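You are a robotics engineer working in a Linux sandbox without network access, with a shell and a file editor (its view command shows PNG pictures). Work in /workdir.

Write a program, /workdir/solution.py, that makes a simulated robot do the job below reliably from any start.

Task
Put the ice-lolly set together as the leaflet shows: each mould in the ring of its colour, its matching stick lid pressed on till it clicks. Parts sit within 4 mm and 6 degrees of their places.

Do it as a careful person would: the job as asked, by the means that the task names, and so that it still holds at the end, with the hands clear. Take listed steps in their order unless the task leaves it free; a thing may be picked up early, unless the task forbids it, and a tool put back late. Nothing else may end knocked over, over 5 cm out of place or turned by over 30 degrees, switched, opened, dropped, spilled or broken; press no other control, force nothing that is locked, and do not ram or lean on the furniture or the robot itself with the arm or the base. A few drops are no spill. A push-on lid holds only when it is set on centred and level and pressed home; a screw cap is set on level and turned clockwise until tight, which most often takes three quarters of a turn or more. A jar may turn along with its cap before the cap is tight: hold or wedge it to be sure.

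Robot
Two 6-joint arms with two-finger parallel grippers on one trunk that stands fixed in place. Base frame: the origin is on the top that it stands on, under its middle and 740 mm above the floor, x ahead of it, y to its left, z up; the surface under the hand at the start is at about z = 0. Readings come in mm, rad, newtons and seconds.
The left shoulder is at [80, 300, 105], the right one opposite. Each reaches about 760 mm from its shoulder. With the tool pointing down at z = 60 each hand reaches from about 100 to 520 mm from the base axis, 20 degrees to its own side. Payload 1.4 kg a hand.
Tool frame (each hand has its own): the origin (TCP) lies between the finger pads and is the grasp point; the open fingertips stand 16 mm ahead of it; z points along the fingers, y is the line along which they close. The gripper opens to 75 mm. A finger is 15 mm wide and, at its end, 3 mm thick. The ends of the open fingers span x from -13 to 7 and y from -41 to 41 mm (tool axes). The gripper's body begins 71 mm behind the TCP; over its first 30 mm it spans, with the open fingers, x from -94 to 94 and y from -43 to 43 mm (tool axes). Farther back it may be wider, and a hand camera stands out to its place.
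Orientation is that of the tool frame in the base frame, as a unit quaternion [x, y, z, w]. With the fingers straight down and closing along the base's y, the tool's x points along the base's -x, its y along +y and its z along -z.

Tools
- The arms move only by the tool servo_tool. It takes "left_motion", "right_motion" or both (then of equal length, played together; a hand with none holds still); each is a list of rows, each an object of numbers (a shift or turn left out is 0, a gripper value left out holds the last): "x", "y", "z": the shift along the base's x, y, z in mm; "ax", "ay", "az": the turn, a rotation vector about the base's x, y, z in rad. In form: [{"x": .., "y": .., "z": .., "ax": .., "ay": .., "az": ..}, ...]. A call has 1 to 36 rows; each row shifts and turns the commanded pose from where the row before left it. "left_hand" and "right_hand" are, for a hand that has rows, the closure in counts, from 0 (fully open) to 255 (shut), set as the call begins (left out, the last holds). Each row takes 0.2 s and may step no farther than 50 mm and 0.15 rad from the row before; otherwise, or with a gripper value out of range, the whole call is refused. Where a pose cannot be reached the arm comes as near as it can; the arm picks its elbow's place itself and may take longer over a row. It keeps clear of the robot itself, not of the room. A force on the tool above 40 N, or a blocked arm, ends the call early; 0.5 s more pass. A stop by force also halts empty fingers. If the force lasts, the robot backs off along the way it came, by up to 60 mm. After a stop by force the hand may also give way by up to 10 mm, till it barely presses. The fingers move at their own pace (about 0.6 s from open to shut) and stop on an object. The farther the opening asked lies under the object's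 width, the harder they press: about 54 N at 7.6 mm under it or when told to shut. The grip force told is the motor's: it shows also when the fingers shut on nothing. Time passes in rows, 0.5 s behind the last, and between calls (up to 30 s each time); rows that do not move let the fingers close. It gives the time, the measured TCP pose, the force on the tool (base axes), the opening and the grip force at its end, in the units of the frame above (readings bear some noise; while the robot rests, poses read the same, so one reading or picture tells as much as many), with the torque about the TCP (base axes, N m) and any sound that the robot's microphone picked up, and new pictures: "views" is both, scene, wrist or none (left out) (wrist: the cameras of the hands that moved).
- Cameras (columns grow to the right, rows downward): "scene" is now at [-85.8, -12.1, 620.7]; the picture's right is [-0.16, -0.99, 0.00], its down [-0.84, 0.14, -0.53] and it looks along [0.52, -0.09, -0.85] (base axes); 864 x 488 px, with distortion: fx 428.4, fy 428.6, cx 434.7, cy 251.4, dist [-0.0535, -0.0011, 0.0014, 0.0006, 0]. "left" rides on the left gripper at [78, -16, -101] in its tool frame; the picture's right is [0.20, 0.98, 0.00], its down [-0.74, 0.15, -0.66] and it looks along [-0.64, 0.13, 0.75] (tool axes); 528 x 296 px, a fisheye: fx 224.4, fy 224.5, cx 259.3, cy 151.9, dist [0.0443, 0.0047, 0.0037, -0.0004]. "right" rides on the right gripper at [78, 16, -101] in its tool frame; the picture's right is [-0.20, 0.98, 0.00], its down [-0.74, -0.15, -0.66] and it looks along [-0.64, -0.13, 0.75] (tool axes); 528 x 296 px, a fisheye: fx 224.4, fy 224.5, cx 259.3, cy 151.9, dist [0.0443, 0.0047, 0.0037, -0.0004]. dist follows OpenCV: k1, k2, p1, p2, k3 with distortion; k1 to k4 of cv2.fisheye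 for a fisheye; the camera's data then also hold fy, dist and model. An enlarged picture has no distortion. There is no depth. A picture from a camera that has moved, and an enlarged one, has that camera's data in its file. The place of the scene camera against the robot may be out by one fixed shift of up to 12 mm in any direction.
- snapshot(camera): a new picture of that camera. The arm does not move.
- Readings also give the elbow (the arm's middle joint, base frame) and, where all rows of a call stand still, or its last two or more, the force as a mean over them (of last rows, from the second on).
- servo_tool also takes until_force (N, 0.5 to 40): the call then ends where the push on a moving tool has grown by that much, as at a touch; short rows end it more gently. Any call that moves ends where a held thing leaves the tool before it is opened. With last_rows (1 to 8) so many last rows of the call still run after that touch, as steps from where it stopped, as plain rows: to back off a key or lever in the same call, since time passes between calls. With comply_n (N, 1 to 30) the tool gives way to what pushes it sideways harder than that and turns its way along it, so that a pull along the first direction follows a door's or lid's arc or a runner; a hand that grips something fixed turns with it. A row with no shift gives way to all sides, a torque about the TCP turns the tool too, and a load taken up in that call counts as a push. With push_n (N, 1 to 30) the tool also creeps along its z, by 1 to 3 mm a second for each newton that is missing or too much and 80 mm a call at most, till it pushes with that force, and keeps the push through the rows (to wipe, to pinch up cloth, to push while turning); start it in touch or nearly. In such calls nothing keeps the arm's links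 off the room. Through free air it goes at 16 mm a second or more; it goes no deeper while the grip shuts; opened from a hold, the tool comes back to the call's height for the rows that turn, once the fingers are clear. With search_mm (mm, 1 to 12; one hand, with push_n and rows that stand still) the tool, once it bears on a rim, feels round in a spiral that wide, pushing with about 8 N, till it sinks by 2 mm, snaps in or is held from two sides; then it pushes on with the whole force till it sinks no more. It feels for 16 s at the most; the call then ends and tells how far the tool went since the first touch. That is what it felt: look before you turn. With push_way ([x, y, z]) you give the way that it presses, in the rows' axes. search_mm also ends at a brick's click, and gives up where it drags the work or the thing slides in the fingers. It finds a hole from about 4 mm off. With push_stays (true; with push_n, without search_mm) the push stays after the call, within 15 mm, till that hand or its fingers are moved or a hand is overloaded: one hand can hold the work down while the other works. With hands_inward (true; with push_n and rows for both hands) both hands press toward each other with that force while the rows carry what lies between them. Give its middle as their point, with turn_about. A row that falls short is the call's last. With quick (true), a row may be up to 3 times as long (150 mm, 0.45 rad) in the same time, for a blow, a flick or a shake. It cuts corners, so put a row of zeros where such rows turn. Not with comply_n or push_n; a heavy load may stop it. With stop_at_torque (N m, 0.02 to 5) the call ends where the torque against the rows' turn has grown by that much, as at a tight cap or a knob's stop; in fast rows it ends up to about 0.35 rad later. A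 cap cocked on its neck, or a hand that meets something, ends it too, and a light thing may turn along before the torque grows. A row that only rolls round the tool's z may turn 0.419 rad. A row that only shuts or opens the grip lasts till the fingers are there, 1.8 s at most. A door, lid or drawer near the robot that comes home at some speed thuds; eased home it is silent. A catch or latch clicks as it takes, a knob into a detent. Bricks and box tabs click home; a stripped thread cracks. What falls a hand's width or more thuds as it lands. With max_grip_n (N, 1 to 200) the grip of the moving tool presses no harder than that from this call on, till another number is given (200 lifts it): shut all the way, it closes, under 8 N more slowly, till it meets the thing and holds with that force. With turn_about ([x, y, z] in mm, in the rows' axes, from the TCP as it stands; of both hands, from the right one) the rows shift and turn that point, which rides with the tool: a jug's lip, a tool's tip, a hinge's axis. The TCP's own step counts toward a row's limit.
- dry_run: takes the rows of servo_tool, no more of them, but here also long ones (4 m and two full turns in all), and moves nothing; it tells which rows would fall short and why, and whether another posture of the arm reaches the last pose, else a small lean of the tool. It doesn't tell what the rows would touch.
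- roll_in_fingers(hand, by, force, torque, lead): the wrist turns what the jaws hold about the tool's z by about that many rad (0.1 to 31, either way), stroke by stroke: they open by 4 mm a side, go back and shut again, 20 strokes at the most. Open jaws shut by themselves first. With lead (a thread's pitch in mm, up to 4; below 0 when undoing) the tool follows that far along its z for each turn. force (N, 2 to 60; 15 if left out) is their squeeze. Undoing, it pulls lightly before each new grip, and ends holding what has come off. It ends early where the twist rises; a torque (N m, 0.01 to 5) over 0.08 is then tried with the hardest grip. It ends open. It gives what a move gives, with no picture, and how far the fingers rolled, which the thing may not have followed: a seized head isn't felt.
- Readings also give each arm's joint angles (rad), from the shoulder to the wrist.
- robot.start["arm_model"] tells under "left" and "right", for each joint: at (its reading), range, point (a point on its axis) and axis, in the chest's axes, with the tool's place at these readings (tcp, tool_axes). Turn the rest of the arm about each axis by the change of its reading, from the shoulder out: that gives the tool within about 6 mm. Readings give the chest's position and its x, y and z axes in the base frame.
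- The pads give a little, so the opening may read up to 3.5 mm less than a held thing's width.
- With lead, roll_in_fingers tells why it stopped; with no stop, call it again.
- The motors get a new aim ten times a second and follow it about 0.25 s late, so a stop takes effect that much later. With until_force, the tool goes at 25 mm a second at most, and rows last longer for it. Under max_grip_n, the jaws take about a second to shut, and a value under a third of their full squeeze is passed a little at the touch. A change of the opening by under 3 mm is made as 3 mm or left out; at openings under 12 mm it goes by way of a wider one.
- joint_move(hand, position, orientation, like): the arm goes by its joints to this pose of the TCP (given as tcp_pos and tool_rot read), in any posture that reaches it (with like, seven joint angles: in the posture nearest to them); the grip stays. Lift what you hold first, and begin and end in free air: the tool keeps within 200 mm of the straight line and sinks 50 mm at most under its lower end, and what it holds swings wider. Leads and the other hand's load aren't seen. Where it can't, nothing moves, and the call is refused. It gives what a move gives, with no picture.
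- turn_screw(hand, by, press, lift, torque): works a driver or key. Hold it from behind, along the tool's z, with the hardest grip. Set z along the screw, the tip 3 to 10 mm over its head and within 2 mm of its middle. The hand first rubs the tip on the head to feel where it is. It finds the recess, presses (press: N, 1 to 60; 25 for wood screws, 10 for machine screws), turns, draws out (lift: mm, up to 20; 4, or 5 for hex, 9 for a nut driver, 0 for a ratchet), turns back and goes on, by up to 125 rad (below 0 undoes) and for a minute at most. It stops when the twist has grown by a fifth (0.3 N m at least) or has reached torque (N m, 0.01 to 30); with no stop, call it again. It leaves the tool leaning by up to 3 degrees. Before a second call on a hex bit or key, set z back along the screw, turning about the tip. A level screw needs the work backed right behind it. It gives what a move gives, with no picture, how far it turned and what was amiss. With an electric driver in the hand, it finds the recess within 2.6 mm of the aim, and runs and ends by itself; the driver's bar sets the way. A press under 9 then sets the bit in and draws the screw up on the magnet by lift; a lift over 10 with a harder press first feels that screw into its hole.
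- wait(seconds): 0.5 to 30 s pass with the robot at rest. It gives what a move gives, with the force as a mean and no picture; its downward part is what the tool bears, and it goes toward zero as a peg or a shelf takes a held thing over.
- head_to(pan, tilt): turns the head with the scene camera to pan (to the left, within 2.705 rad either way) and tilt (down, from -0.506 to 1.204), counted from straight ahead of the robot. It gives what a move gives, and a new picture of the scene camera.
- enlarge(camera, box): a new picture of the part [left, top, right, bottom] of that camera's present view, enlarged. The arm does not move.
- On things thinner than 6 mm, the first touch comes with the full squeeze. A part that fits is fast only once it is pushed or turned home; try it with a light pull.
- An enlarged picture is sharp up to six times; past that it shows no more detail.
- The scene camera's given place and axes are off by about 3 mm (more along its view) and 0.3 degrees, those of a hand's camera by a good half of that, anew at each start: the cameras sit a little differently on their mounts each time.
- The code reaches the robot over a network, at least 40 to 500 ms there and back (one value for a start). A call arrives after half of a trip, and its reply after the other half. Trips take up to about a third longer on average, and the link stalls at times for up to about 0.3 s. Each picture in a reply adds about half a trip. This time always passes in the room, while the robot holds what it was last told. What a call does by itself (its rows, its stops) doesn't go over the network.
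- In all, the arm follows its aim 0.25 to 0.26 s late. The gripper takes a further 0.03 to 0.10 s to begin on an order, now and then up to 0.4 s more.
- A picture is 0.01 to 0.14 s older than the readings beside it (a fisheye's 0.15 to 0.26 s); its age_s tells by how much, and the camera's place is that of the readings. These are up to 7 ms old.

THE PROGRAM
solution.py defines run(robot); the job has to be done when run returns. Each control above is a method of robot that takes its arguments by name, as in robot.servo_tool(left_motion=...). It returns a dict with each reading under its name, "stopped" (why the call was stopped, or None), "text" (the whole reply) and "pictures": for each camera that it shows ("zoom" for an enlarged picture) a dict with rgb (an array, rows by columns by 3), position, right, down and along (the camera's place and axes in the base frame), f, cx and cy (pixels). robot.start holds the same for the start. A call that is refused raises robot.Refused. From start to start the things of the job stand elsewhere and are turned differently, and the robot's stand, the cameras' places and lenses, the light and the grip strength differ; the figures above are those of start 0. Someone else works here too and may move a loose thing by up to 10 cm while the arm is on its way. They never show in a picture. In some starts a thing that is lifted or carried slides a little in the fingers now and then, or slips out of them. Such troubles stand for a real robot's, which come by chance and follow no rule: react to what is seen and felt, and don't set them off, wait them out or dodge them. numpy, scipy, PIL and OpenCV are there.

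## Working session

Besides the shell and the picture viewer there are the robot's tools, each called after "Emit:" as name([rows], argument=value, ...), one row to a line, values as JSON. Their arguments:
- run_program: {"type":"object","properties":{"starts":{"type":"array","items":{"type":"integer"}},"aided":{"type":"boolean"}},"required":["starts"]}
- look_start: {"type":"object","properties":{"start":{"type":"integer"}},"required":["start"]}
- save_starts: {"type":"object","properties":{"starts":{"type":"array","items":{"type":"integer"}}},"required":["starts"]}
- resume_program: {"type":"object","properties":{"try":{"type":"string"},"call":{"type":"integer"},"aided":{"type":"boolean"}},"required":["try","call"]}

Start 0 reads:
time: 0.0
left_tcp_pos: [399.6, 296.8, 130.3]
left_tool_rot: [-0.003, 1.0, -0.003, 0.004]
left_ft_force: [0.9, 0.3, 0.4]
left_torque: [0.01, 0.01, -0.01]
left_finger_gap: 74.9
left_finger_force: 0.1
left_joint angles: [0.003, 0.435, 0.0, 1.272, 1.428, 1.564, 0.012]
left_elbow: [190.9, 299.1, 345.2]
right_tcp_pos: [228.3, -499.6, 130.7]
right_tool_rot: [0.004, 1.0, 0.001, -0.006]
right_ft_force: [0.9, -1.4, -0.3]
right_torque: [0.02, 0.02, -0.01]
right_finger_gap: 74.9
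right_finger_force: 0.1
right_joint angles: [-0.752, 0.082, 0.0, 1.719, 1.349, 1.578, -0.742]
right_elbow: [91.0, -329.2, 367.9]
chest position: [-0.0, 0.1, 105.1]
chest axes: [[1.0, 0.0, 0.0], [0.0, 1.0, 0.0], [0.0, 0.0, 1.0]]
head pan, tilt: [-0.161, 1.012]
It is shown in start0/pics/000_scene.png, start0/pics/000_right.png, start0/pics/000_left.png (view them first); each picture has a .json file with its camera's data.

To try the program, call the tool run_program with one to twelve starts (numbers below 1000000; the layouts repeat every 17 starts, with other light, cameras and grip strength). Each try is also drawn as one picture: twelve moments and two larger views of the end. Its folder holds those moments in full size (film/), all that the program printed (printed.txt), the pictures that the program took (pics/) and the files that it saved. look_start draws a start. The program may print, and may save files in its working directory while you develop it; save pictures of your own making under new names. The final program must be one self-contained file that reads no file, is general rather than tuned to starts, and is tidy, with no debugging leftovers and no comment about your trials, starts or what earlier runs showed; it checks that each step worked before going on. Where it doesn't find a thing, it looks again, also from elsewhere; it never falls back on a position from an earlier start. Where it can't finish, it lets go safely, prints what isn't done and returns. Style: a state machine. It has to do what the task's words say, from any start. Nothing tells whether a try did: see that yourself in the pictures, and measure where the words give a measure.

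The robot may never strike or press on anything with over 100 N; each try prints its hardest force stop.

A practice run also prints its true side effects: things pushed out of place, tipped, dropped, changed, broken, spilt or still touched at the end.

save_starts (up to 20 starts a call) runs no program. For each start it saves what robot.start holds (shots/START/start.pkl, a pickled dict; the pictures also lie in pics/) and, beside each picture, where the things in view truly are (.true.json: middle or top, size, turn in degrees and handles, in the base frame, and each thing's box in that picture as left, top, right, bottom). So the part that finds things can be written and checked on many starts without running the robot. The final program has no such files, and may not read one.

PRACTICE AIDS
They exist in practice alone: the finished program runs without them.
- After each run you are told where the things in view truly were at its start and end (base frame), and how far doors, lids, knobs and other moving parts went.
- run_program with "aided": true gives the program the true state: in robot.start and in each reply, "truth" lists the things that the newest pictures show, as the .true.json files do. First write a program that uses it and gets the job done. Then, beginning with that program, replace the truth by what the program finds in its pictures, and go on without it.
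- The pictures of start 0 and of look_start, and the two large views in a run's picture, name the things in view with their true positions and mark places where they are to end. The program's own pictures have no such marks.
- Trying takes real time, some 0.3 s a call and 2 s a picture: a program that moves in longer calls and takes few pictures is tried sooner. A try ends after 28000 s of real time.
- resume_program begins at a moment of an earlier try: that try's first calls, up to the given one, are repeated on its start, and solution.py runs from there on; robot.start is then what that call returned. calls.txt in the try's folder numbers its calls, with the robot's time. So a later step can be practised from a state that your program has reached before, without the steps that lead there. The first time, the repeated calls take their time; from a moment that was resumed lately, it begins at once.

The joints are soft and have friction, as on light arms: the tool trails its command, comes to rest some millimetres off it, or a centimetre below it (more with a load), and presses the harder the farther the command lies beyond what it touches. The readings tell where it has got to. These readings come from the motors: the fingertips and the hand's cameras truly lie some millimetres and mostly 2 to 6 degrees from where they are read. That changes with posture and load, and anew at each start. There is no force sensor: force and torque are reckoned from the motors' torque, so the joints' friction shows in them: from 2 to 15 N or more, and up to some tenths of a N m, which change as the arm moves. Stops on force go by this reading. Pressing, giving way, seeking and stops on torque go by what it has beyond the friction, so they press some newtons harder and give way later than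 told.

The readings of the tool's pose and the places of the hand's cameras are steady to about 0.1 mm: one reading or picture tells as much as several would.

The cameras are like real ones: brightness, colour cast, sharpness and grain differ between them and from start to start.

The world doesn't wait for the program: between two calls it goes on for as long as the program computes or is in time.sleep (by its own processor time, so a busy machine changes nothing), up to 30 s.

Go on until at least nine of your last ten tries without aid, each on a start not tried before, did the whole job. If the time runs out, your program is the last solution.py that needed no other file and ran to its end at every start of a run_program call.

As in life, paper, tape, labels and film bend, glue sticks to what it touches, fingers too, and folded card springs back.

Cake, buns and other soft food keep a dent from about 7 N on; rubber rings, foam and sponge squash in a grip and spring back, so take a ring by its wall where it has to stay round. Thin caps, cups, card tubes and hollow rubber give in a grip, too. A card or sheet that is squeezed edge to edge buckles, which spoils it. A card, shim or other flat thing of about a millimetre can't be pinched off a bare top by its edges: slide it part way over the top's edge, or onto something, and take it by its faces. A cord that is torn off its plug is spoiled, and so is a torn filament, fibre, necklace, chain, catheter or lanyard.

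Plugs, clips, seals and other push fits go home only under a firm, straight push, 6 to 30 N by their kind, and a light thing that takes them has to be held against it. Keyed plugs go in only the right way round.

```bash
cd /workdir; ls -laR . | head -50; cat start0/pics/*.json; nproc; python3 -c "import cv2, scipy, numpy; print(cv2.__version__, scipy.__version__, numpy.__version__)"
```

```text
.:
total 16
drwxr-xr-x  4 agent agent 4096 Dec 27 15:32 .
drwxr-xr-x 22 root  root  4096 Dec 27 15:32 ..
drwxr-xr-x  2 agent agent 4096 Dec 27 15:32 pics
drwxr-xr-x  3 agent agent 4096 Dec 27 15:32 start0

./pics:
total 8
drwxr-xr-x 2 agent agent 4096 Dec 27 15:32 .
drwxr-xr-x 4 agent agent 4096 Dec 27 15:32 ..

./start0:
total 12
drwxr-xr-x 3 agent agent 4096 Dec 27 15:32 .
drwxr-xr-x 4 agent agent 4096 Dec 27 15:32 ..
drwxr-xr-x 2 agent agent 4096 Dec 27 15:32 pics

./start0/pics:
total 1128
drwxr-xr-x 2 agent agent   4096 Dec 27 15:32 .
drwxr-xr-x 3 agent agent   4096 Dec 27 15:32 ..
-rw-r--r-- 1 agent agent    270 Jan  1  1970 000_left.json
-rw-r--r-- 1 agent agent 254933 Jan  1  1970 000_left.png
-rw-r--r-- 1 agent agent    273 Jan  1  1970 000_right.json
-rw-r--r-- 1 agent agent 189498 Jan  1  1970 000_right.png
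-rw-r--r-- 1 agent agent    273 Jan  1  1970 000_scene.json
-rw-r--r-- 1 agent agent 683389 Jan  1  1970 000_scene.png
{"position": [321.8, 281.0, 230.7], "right": [-0.2127, 0.9771, -0.0079], "down": [0.7322, 0.1647, 0.661], "along": [0.647, 0.1347, -0.7505], "f": 224.4, "cx": 259.3, "cy": 151.9, "fy": 224.5, "dist": [0.0443, 0.0047, 0.0037, -0.0004], "model": "fisheye", "age_s": 0.202}{"position": [152.0, -483.3, 233.2], "right": [0.2094, 0.9778, 0.0001], "down": [0.7454, -0.1597, 0.6472], "along": [0.6329, -0.1355, -0.7624], "f": 224.4, "cx": 259.3, "cy": 151.9, "fy": 224.5, "dist": [0.0443, 0.0047, 0.0037, -0.0004], "model": "fisheye", "age_s": 0.172}{"position": [-85.8, -12.1, 620.7], "right": [-0.1604, -0.987, 0.0], "down": [-0.8373, 0.1361, -0.5296], "along": [0.5227, -0.085, -0.8483], "f": 428.4, "cx": 434.7, "cy": 251.4, "fy": 428.6, "dist": [-0.0535, -0.0011, 0.0014, 0.0006, 0], "model": "radial", "age_s": 0.027}2
4.12.0 1.16.1 2.3.5
```

View /workdir/start0/pics/000_scene.png

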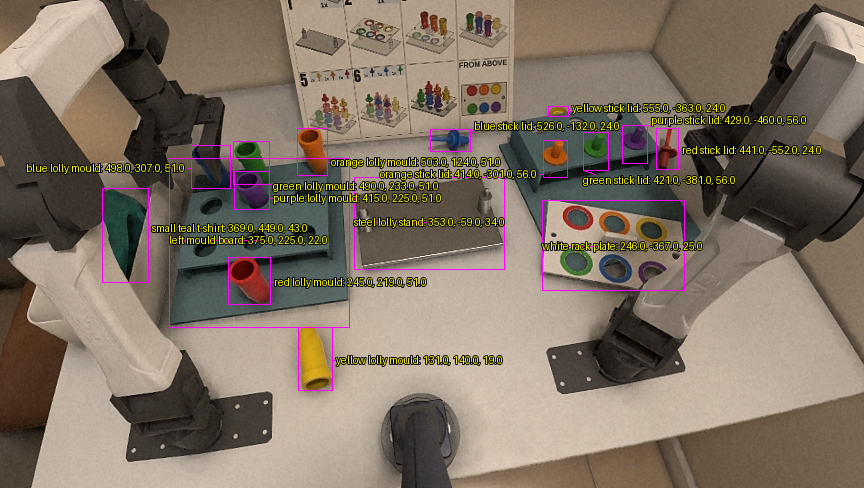

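View /workdir/start0/pics/000_right.png

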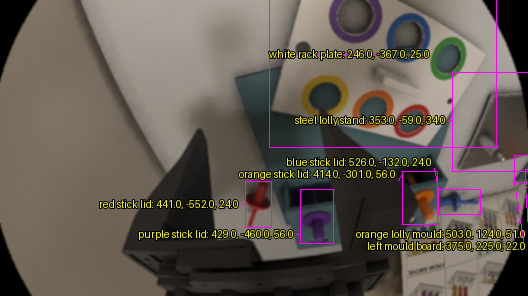

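View /workdir/start0/pics/000_left.png

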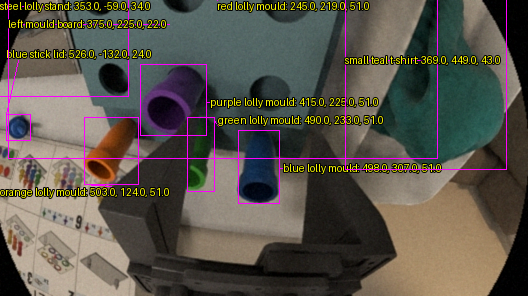

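Emit:
save_starts(starts=[0,1,2,3,4,5,6,7,8,9,10,11,12,13,14,15,16])

```text
shots/0: start.pkl, pics/000_scene.true.json, pics/000_right.true.json, pics/000_left.true.json
shots/1: start.pkl, pics/000_scene.true.json, pics/000_right.true.json, pics/000_left.true.json
shots/2: start.pkl, pics/000_scene.true.json, pics/000_right.true.json, pics/000_left.true.json
shots/3: start.pkl, pics/000_scene.true.json, pics/000_right.true.json, pics/000_left.true.json
shots/4: start.pkl, pics/000_scene.true.json, pics/000_right.true.json, pics/000_left.true.json
shots/5: start.pkl, pics/000_scene.true.json, pics/000_right.true.json, pics/000_left.true.json
shots/6: start.pkl, pics/000_scene.true.json, pics/000_right.true.json, pics/000_left.true.json
shots/7: start.pkl, pics/000_scene.true.json, pics/000_right.true.json, pics/000_left.true.json
shots/8: start.pkl, pics/000_scene.true.json, pics/000_right.true.json, pics/000_left.true.json
shots/9: start.pkl, pics/000_scene.true.json, pics/000_right.true.json, pics/000_left.true.json
shots/10: start.pkl, pics/000_scene.true.json, pics/000_right.true.json, pics/000_left.true.json
shots/11: start.pkl, pics/000_scene.true.json, pics/000_right.true.json, pics/000_left.true.json
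shots/12: start.pkl, pics/000_scene.true.json, pics/000_right.true.json, pics/000_left.true.json
shots/13: start.pkl, pics/000_scene.true.json, pics/000_right.true.json, pics/000_left.true.json
shots/14: start.pkl, pics/000_scene.true.json, pics/000_right.true.json, pics/000_left.true.json
shots/15: start.pkl, pics/000_scene.true.json, pics/000_right.true.json, pics/000_left.true.json
shots/16: start.pkl, pics/000_scene.true.json, pics/000_right.true.json, pics/000_left.true.json
```

```bash
cd /workdir; ls shots/0 shots/0/pics; cat shots/0/pics/000_scene.true.json; python3 -c "
import pickle
d=pickle.load(open('shots/0/start.pkl','rb'))
for k,v in d.items():
    if k=='pictures':
        for c,p in v.items(): print(c,{a:(b if a!='rgb' else b.shape) for a,b in p.items()})
    else: print(k,':',v)
"
```

```text
shots/0:
pics
start.pkl

shots/0/pics:
000_left.json
000_left.png
000_left.true.json
000_right.json
000_right.png
000_right.true.json
000_scene.json
000_scene.png
000_scene.true.json
{"time_s": 0.0, "things": [{"name": "steel lolly stand", "centre": [353.0, -59.0, 34.0], "size": [240.0, 156.0, 68.0], "yaw": 92.0, "tilt": 0, "foot_top_z": [0.0, 68.0], "box": [354, 177, 504, 269]}, {"name": "white rack plate", "centre": [246.0, -367.0, 25.0], "size": [236.0, 152.0, 34.0], "yaw": -111.0, "tilt": 0, "foot_top_z": [8.0, 42.0], "box": [542, 200, 684, 290]}, {"name": "green lolly mould", "centre": [490.0, 233.0, 51.0], "size": [42.0, 42.0, 85.0], "yaw": -99.0, "tilt": 0, "foot_top_z": [8.0, 93.0], "box": [233, 141, 269, 184]}, {"name": "purple lolly mould", "centre": [415.0, 225.0, 51.0], "size": [42.0, 42.0, 85.0], "yaw": -90.0, "tilt": 0, "foot_top_z": [8.0, 93.0], "box": [234, 171, 269, 209]}, {"name": "orange lolly mould", "centre": [503.0, 124.0, 51.0], "size": [42.0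, 42.0, 85.0], "yaw": 50.0, "tilt": 0, "foot_top_z": [8.0, 93.0], "box": [297, 128, 327, 175]}, {"name": "yellow lolly mould", "centre": [131.0, 140.0, 19.0], "size": [42.0, 42.0, 85.0], "yaw": 90.0, "tilt": 86, "foot_top_z": [-11.0, 49.0], "box": [298, 327, 332, 390]}, {"name": "red lolly mould", "centre": [245.0, 219.0, 51.0], "size": [42.0, 42.0, 85.0], "yaw": 163.0, "tilt": 0, "foot_top_z": [8.0, 93.0], "box": [228, 257, 270, 304]}, {"name": "blue lolly mould", "centre": [498.0, 307.0, 51.0], "size": [42.0, 42.0, 85.0], "yaw": -89.0, "tilt": 0, "foot_top_z": [8.0, 93.0], "box": [191, 145, 230, 188]}, {"name": "blue stick lid", "centre": [526.0, -132.0, 24.0], "size": [43.0, 43.0, 88.0], "yaw": -152.0, "tilt": 112, "foot_top_z": [-20.0, 68.0], "box": [430, 129, 470, 151]}, {"name": "yellow stick lid", "centre": [555.0, -363.0, 24.0], "size": [43.0, 43.0, 88.0], "yaw": -26.0, "tilt": 113, "foot_top_z": [-12.0, 61.0], "box": [548, 106, 568, 116]}, {"name": "red stick lid", "centre": [441.0, -552.0, 24.0], "size": [43.0, 43.0, 88.0], "yaw": -120.0, "tilt": 112, "foot_top_z": [-16.0, 64.0], "box": [656, 128, 678, 169]}, {"name": "orange stick lid", "centre": [414.0, -301.0, 56.0], "size": [43.0, 43.0, 88.0], "yaw": -85.0, "tilt": 0, "foot_top_z": [12.0, 100.0], "box": [543, 140, 567, 177]}, {"name": "green stick lid", "centre": [421.0, -381.0, 56.0], "size": [43.0, 43.0, 88.0], "yaw": -85.0, "tilt": 0, "foot_top_z": [12.0, 100.0], "box": [583, 132, 608, 170]}, {"name": "purple stick lid", "centre": [429.0, -460.0, 56.0], "size": [43.0, 43.0, 88.0], "yaw": -85.0, "tilt": 0, "foot_top_z": [12.0, 100.0], "box": [622, 125, 647, 163]}, {"name": "left mould board", "centre": [375.0, 225.0, 22.0], "size": [280.0, 310.0, 44.0], "yaw": -90.0, "tilt": 0, "foot_top_z": [0.0, 44.0],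 "box": [169, 158, 349, 327]}, {"name": "small teal t-shirt", "centre": [369.0, 449.0, 43.0], "corners": [[260.0, 390.0, 16.0], [442.0, 404.0, 7.0], [462.0, 518.0, 17.0], [290.0, 488.0, 12.0]], "top_z": 135.0, "own_corners": [[363.0, 514.0, 5.0], [372.0, 456.0, 5.0], [263.0, 413.0, 5.0], [444.0, 502.0, 5.0]], "lies_open": 0.16, "neck": [347.0, 403.0, 12.0], "box": [102, 188, 148, 282]}]}stopped : None
text : time: 0.0
left_tcp_pos: [399.6, 296.8, 130.3]
left_tool_rot: [-0.003, 1.0, -0.003, 0.004]
left_ft_force: [0.9, 0.3, 0.4]
left_torque: [0.01, 0.01, -0.01]
left_finger_gap: 74.9
left_finger_force: 0.1
left_joint angles: [0.003, 0.435, 0.0, 1.272, 1.428, 1.564, 0.012]
left_elbow: [190.9, 299.1, 345.2]
right_tcp_pos: [228.3, -499.6, 130.7]
right_tool_rot: [0.004, 1.0, 0.001, -0.006]
right_ft_force: [0.9, -1.4, -0.3]
right_torque: [0.02, 0.02, -0.01]
right_finger_gap: 74.9
right_finger_force: 0.1
right_joint angles: [-0.752, 0.082, 0.0, 1.719, 1.349, 1.578, -0.742]
right_elbow: [91.0, -329.2, 367.9]
chest position: [-0.0, 0.1, 105.1]
chest axes: [[1.0, 0.0, 0.0], [0.0, 1.0, 0.0], [0.0, 0.0, 1.0]]
head pan, tilt: [-0.161, 1.012]
time : 0.0
left_tcp_pos : [399.6, 296.8, 130.3]
left_tool_rot : [-0.003, 1.0, -0.003, 0.004]
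left_ft_force : [0.9, 0.3, 0.4]
left_torque : [0.01, 0.01, -0.01]
left_finger_gap : 74.9
left_finger_force : 0.1
left_joint angles : [0.003, 0.435, 0.0, 1.272, 1.428, 1.564, 0.012]
left_elbow : [190.9, 299.1, 345.2]
right_tcp_pos : [228.3, -499.6, 130.7]
right_tool_rot : [0.004, 1.0, 0.001, -0.006]
right_ft_force : [0.9, -1.4, -0.3]
right_torque : [0.02, 0.02, -0.01]
right_finger_gap : 74.9
right_finger_force : 0.1
right_joint angles : [-0.752, 0.082, 0.0, 1.719, 1.349, 1.578, -0.742]
right_elbow : [91.0, -329.2, 367.9]
chest position : [-0.0, 0.1, 105.1]
chest axes : [[1.0, 0.0, 0.0], [0.0, 1.0, 0.0], [0.0, 0.0, 1.0]]
head pan, tilt : [-0.161, 1.012]
scene {'position': array([-85.8, -12.1, 620.7]), 'right': array([-0.1604, -0.987 ,  0.    ]), 'down': array([-0.8373,  0.1361, -0.5296]), 'along': array([ 0.5227, -0.085 , -0.8483]), 'f': 428.4, 'cx': 434.7, 'cy': 251.4, 'fy': 428.6, 'dist': array([-0.0535, -0.0011,  0.0014,  0.0006,  0.    ]), 'model': 'radial', 'age_s': 0.027, 'rgb': (488, 864, 3)}
right {'position': array([ 152. , -483.3,  233.2]), 'right': array([2.094e-01, 9.778e-01, 1.000e-04]), 'down': array([ 0.7454, -0.1597,  0.6472]), 'along': array([ 0.6329, -0.1355, -0.7624]), 'f': 224.4, 'cx': 259.3, 'cy': 151.9, 'fy': 224.5, 'dist': array([ 0.0443,  0.0047,  0.0037, -0.0004]), 'model': 'fisheye', 'age_s': 0.172, 'rgb': (296, 528, 3)}
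left {'position': array([321.8, 281. , 230.7]), 'right': array([-0.2127,  0.9771, -0.0079]), 'down': array([0.7322, 0.1647, 0.661 ]), 'along': array([ 0.647 ,  0.1347, -0.7505]), 'f': 224.4, 'cx': 259.3, 'cy': 151.9, 'fy': 224.5, 'dist': array([ 0.0443,  0.0047,  0.0037, -0.0004]), 'model': 'fisheye', 'age_s': 0.202, 'rgb': (296, 528, 3)}
arm_model : {'left': {'at': [0.00401, 0.43371, 0.0, 1.27235, 1.42803, 1.56312, 0.01152], 'range': [[-2.58309, 3.01942], [-1.53589, 2.05949], [0.0, 0.0], [0.03491, 3.05433], [-1.53589, 1.53589], [0.03491, 3.10669], [-2.05949, 2.05949]], 'point': [[60.0, 300.0, -40.9], [80.0, 299.9, 0.0], [80.0, 299.9, 0.0], [191.0, 299.4, 239.6], [441.8, 298.4, 266.0], [481.9, 298.3, 192.3], [442.6, 298.2, 156.7]], 'axis': [[0.0, 0.0, -1.0], [0.0041, 1.0, 0.0], [0.0, 0.0, 0.0], [0.0041, 1.0, 0.0], [0.0041, 1.0, 0.0], [1.0, -0.0041, 0.0073], [-0.0073, 0.0077, 0.9999]], 'slides': [False, False, False, False, False, False, False], 'tcp': [399.6, 296.8, 25.4], 'tool_axes': [[-0.9999, -0.0075, -0.0072], [-0.0074, 0.9999, -0.0077], [0.0073, -0.0077, -0.9999]]}, 'right': {'at': [-0.75136, 0.0829, 0.0, 1.71863, 1.34984, 1.5776, -0.74229], 'range': [[-2.58309, 3.01942], [-1.53589, 2.05949], [0.0, 0.0], [0.03491, 3.05433], [-1.53589, 1.53589], [0.03491, 3.10669], [-2.05949, 2.05949]], 'point': [[60.0, -300.0, -40.9], [74.6, -313.6, 0.0], [74.6, -313.6, 0.0], [90.6, -328.6, 263.1], [274.9, -500.7, 265.5], [303.2, -527.2, 191.1], [274.0, -500.2, 156.2]], 'axis': [[0.0, 0.0, 1.0], [0.6827, 0.7307, 0.0], [0.0, 0.0, 0.0], [0.6827, 0.7307, 0.0], [0.6827, 0.7307, 0.0], [-0.7307, 0.6826, 0.0097], [-0.0118, 0.0016, -0.9999]], 'slides': [False, False, False, False, False, False, False], 'tcp': [228.4, -499.6, 25.8], 'tool_axes': [[-0.9999, 0.0091, 0.0118], [0.0091, 1.0, 0.0015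], [-0.0118, 0.0016, -0.9999]]}}
```

View /workdir/shots/0/pics/000_scene.png

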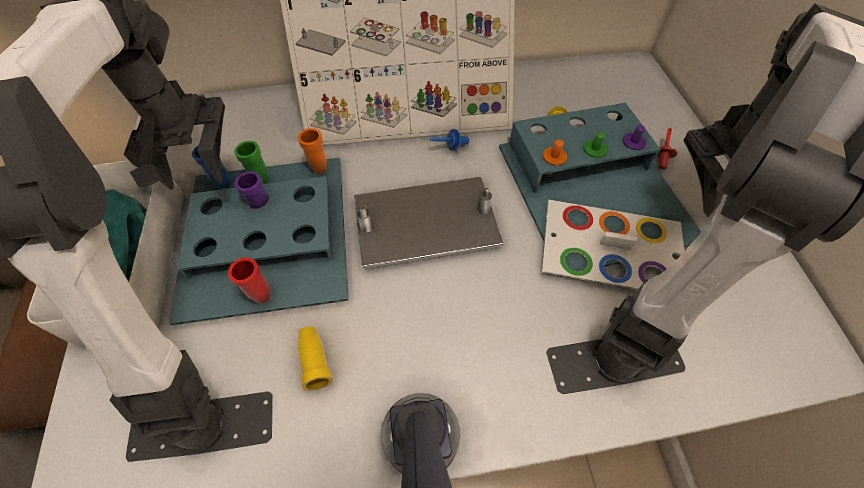

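```bash
cd /workdir; mkdir -p v; python3 -c "
import cv2, numpy as np, json
ims=[cv2.imread(f'shots/{i}/pics/000_scene.png') for i in range(17)]
for i,im in enumerate(ims): cv2.putText(im,str(i),(10,470),0,1.2,(0,255,255),2)
for k in range(3):
    s=ims[1+6*k:7+6*k]
    while len(s)<6: s.append(np.zeros_like(ims[0]))
    cv2.imwrite(f'v/all{k}.png',np.vstack([np.hstack(s[2*j:2*j+2]) for j in range(3)]))
for i in range(17):
    t=json.load(open(f'shots/{i}/pics/000_scene.true.json'))['things']
    print('---',i)
    for o in t:
        print('  ',o['name'],[int(x) for x in o['centre']],o.get('yaw'),o.get('tilt'), o.get('size') if 'mould' not in o['name'] and 'lid' not in o['name'] or 'board' in o['name'] else '')
" > v/truth.txt; head -120 v/truth.txt
```

```text
--- 0
   steel lolly stand [353, -59, 34] 92.0 0 [240.0, 156.0, 68.0]
   white rack plate [246, -367, 25] -111.0 0 [236.0, 152.0, 34.0]
   green lolly mould [490, 233, 51] -99.0 0 
   purple lolly mould [415, 225, 51] -90.0 0 
   orange lolly mould [503, 124, 51] 50.0 0 
   yellow lolly mould [131, 140, 19] 90.0 86 
   red lolly mould [245, 219, 51] 163.0 0 
   blue lolly mould [498, 307, 51] -89.0 0 
   blue stick lid [526, -132, 24] -152.0 112 
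   yellow stick lid [555, -363, 24] -26.0 113 
   red stick lid [441, -552, 24] -120.0 112 
   orange stick lid [414, -301, 56] -85.0 0 
   green stick lid [421, -381, 56] -85.0 0 
   purple stick lid [429, -460, 56] -85.0 0 
   left mould board [375, 225, 22] -90.0 0 [280.0, 310.0, 44.0]
   small teal t-shirt [369, 449, 43] None None None
--- 1
   steel lolly stand [345, -80, 34] -90.0 0 [240.0, 156.0, 68.0]
   white rack plate [214, -420, 25] 96.0 5 [236.0, 152.0, 34.0]
   green lolly mould [313, 87, 51] -12.0 0 
   purple lolly mould [415, 225, 51] -90.0 0 
   orange lolly mould [415, 145, 51] -90.0 0 
   yellow lolly mould [266, 187, 51] 157.0 0 
   red lolly mould [330, 225, 51] -90.0 0 
   blue lolly mould [497, 242, 51] 142.0 0 
   blue stick lid [524, -21, 24] 42.0 112 
   yellow stick lid [560, -406, 24] -38.0 112 
   red stick lid [497, -465, 56] -90.0 0 
   orange stick lid [550, -159, 24] -52.0 112 
   green stick lid [423, -470, 30] 162.0 90 
   purple stick lid [553, -535, 24] -2.0 112 
   left mould board [375, 225, 22] -90.0 0 [280.0, 310.0, 44.0]
   small teal t-shirt [369, 449, 43] None None None
--- 2
   steel lolly stand [299, -79, 34] 76.0 0 [240.0, 156.0, 68.0]
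   white rack plate [255, -432, 25] 83.0 0 [236.0, 152.0, 34.0]
   green lolly mould [528, 210, 51] -115.0 0 
   purple lolly mould [415, 225, 51] -90.0 0 
   orange lolly mould [511, 135, 51] -95.0 0 
   yellow lolly mould [266, 303, 51] 177.0 0 
   red lolly mould [245, 218, 51] 81.0 0 
   blue lolly mould [330, 145, 51] -90.0 0 
   blue stick lid [554, -152, 17] -128.0 71 
   yellow stick lid [494, -377, 56] -90.0 0 
   red stick lid [552, -438, 24] -24.0 112 
   orange stick lid [488, -110, 24] -173.0 113 
   green stick lid [419, -378, 56] -90.0 0 
   purple stick lid [467, -536, 24] -24.0 113 
   left mould board [375, 225, 22] -90.0 0 [280.0, 310.0, 44.0]
   small teal t-shirt [369, 449, 43] None None None
--- 3
   steel lolly stand [351, -1, 34] 169.0 0 [240.0, 156.0, 68.0]
   white rack plate [204, -303, 25] -90.0 0 [236.0, 152.0, 34.0]
   green lolly mould [451, 339, 51] -43.0 0 
   purple lolly mould [456, 230, 51] 78.0 0 
   orange lolly mould [419, 161, 51] -140.0 0 
   yellow lolly mould [189, 376, 51] 124.0 0 
   red lolly mould [175, 234, 51] -69.0 0 
   blue lolly mould [280, 195, 51] -90.0 0 
   blue stick lid [445, -156, 24] 114.0 112 
   yellow stick lid [573, -418, 24] -109.0 112 
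   red stick lid [404, -399, 56] -100.0 0 
   orange stick lid [357, -229, 56] -100.0 0 
   green stick lid [343, -308, 56] -100.0 0 
   purple stick lid [330, -386, 56] -100.0 0 
   right mould board [297, -300, 32] -100.0 0 [280.0, 310.0, 64.0]
   left mould board [325, 275, 22] -90.0 0 [280.0, 310.0, 44.0]
--- 4
   steel lolly stand [376, -162, 34] -145.0 0 [240.0, 156.0, 68.0]
   white rack plate [249, -478, 25] 110.0 0 [236.0, 152.0, 34.0]
   green lolly mould [415, 205, 51] -90.0 0 
   purple lolly mould [488, 108, 51] -165.0 0 
   orange lolly mould [415, 45, 51] -90.0 0 
   yellow lolly mould [330, 205, 51] -90.0 0 
   red lolly mould [244, 202, 51] -163.0 0 
   blue lolly mould [495, 181, 51] 52.0 0 
   blue stick lid [545, -233, 24] -82.0 113 
   yellow stick lid [580, -459, 17] 73.0 71 
   red stick lid [497, -565, 56] -90.0 0 
   orange stick lid [422, -405, 56] -90.0 0 
   green stick lid [422, -485, 56] -90.0 0 
   purple stick lid [422, -565, 56] -90.0 0 
   small teal t-shirt [366, 349, 42] None None None
   washing basket [355, 355, 45] 180.0 0 [300.0, 146.0, 90.0]
--- 5
   steel lolly stand [373, -196, 34] 173.0 0 [240.0, 156.0, 68.0]
   white rack plate [242, -512, 25] 167.0 0 [236.0, 152.0, 34.0]
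   green lolly mould [415, 205, 51] -90.0 0 
   purple lolly mould [415, 125, 51] -90.0 0 
   orange lolly mould [428, -88, 23] -16.0 74 
   yellow lolly mould [238, 176, 51] -16.0 0 
   red lolly mould [206, 91, 43] 131.0 0 
   blue lolly mould [481, 103, 51] -148.0 0 
   blue stick lid [497, -405, 56] -90.0 0 
   yellow stick lid [497, -485, 56] -90.0 0 
   red stick lid [545, -653, 24] -96.0 112 
   orange stick lid [514, -221, 17] -157.0 71 
   green stick lid [422, -485, 56] -90.0 0 
   purple stick lid [414, -651, 24] -130.0 112 
   small teal t-shirt [369, 349, 42] None None None
   washing basket [355, 355, 45] 180.0 0 [300.0, 146.0, 90.0]
--- 6
   steel lolly stand [329, 45, 34] -26.0 0 [240.0, 156.0, 68.0]
   white rack plate [269, -388, 25] -80.0 0 [236.0, 152.0, 34.0]
   green lolly mould [483, 336, 51] -59.0 0 
   purple lolly mould [415, 325, 51] -90.0 0 
   orange lolly mould [515, 208, 51] 155.0 0 
   yellow lolly mould [257, 266, 51] 123.0 0 
   red lolly mould [265, 419, 51] -145.0 0 
   blue lolly mould [330, 245, 51] -90.0 0 
   blue stick lid [555, -106, 24] 81.0 112 
   yellow stick lid [482, -294, 56] -91.0 0 
   red stick lid [414, -521, 24] 132.0 112 
   orange stick lid [517, 31, 24] 2.0 113 
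   green stick lid [407, -293, 56] -91.0 0 
   purple stick lid [404, -487, 24] -109.0 112 
   right mould board [360, -292, 32] -91.0 0 [280.0, 310.0, 64.0]
   left mould board [375, 325, 22] -90.0 0 [280.0, 310.0, 44.0]
--- 7
```

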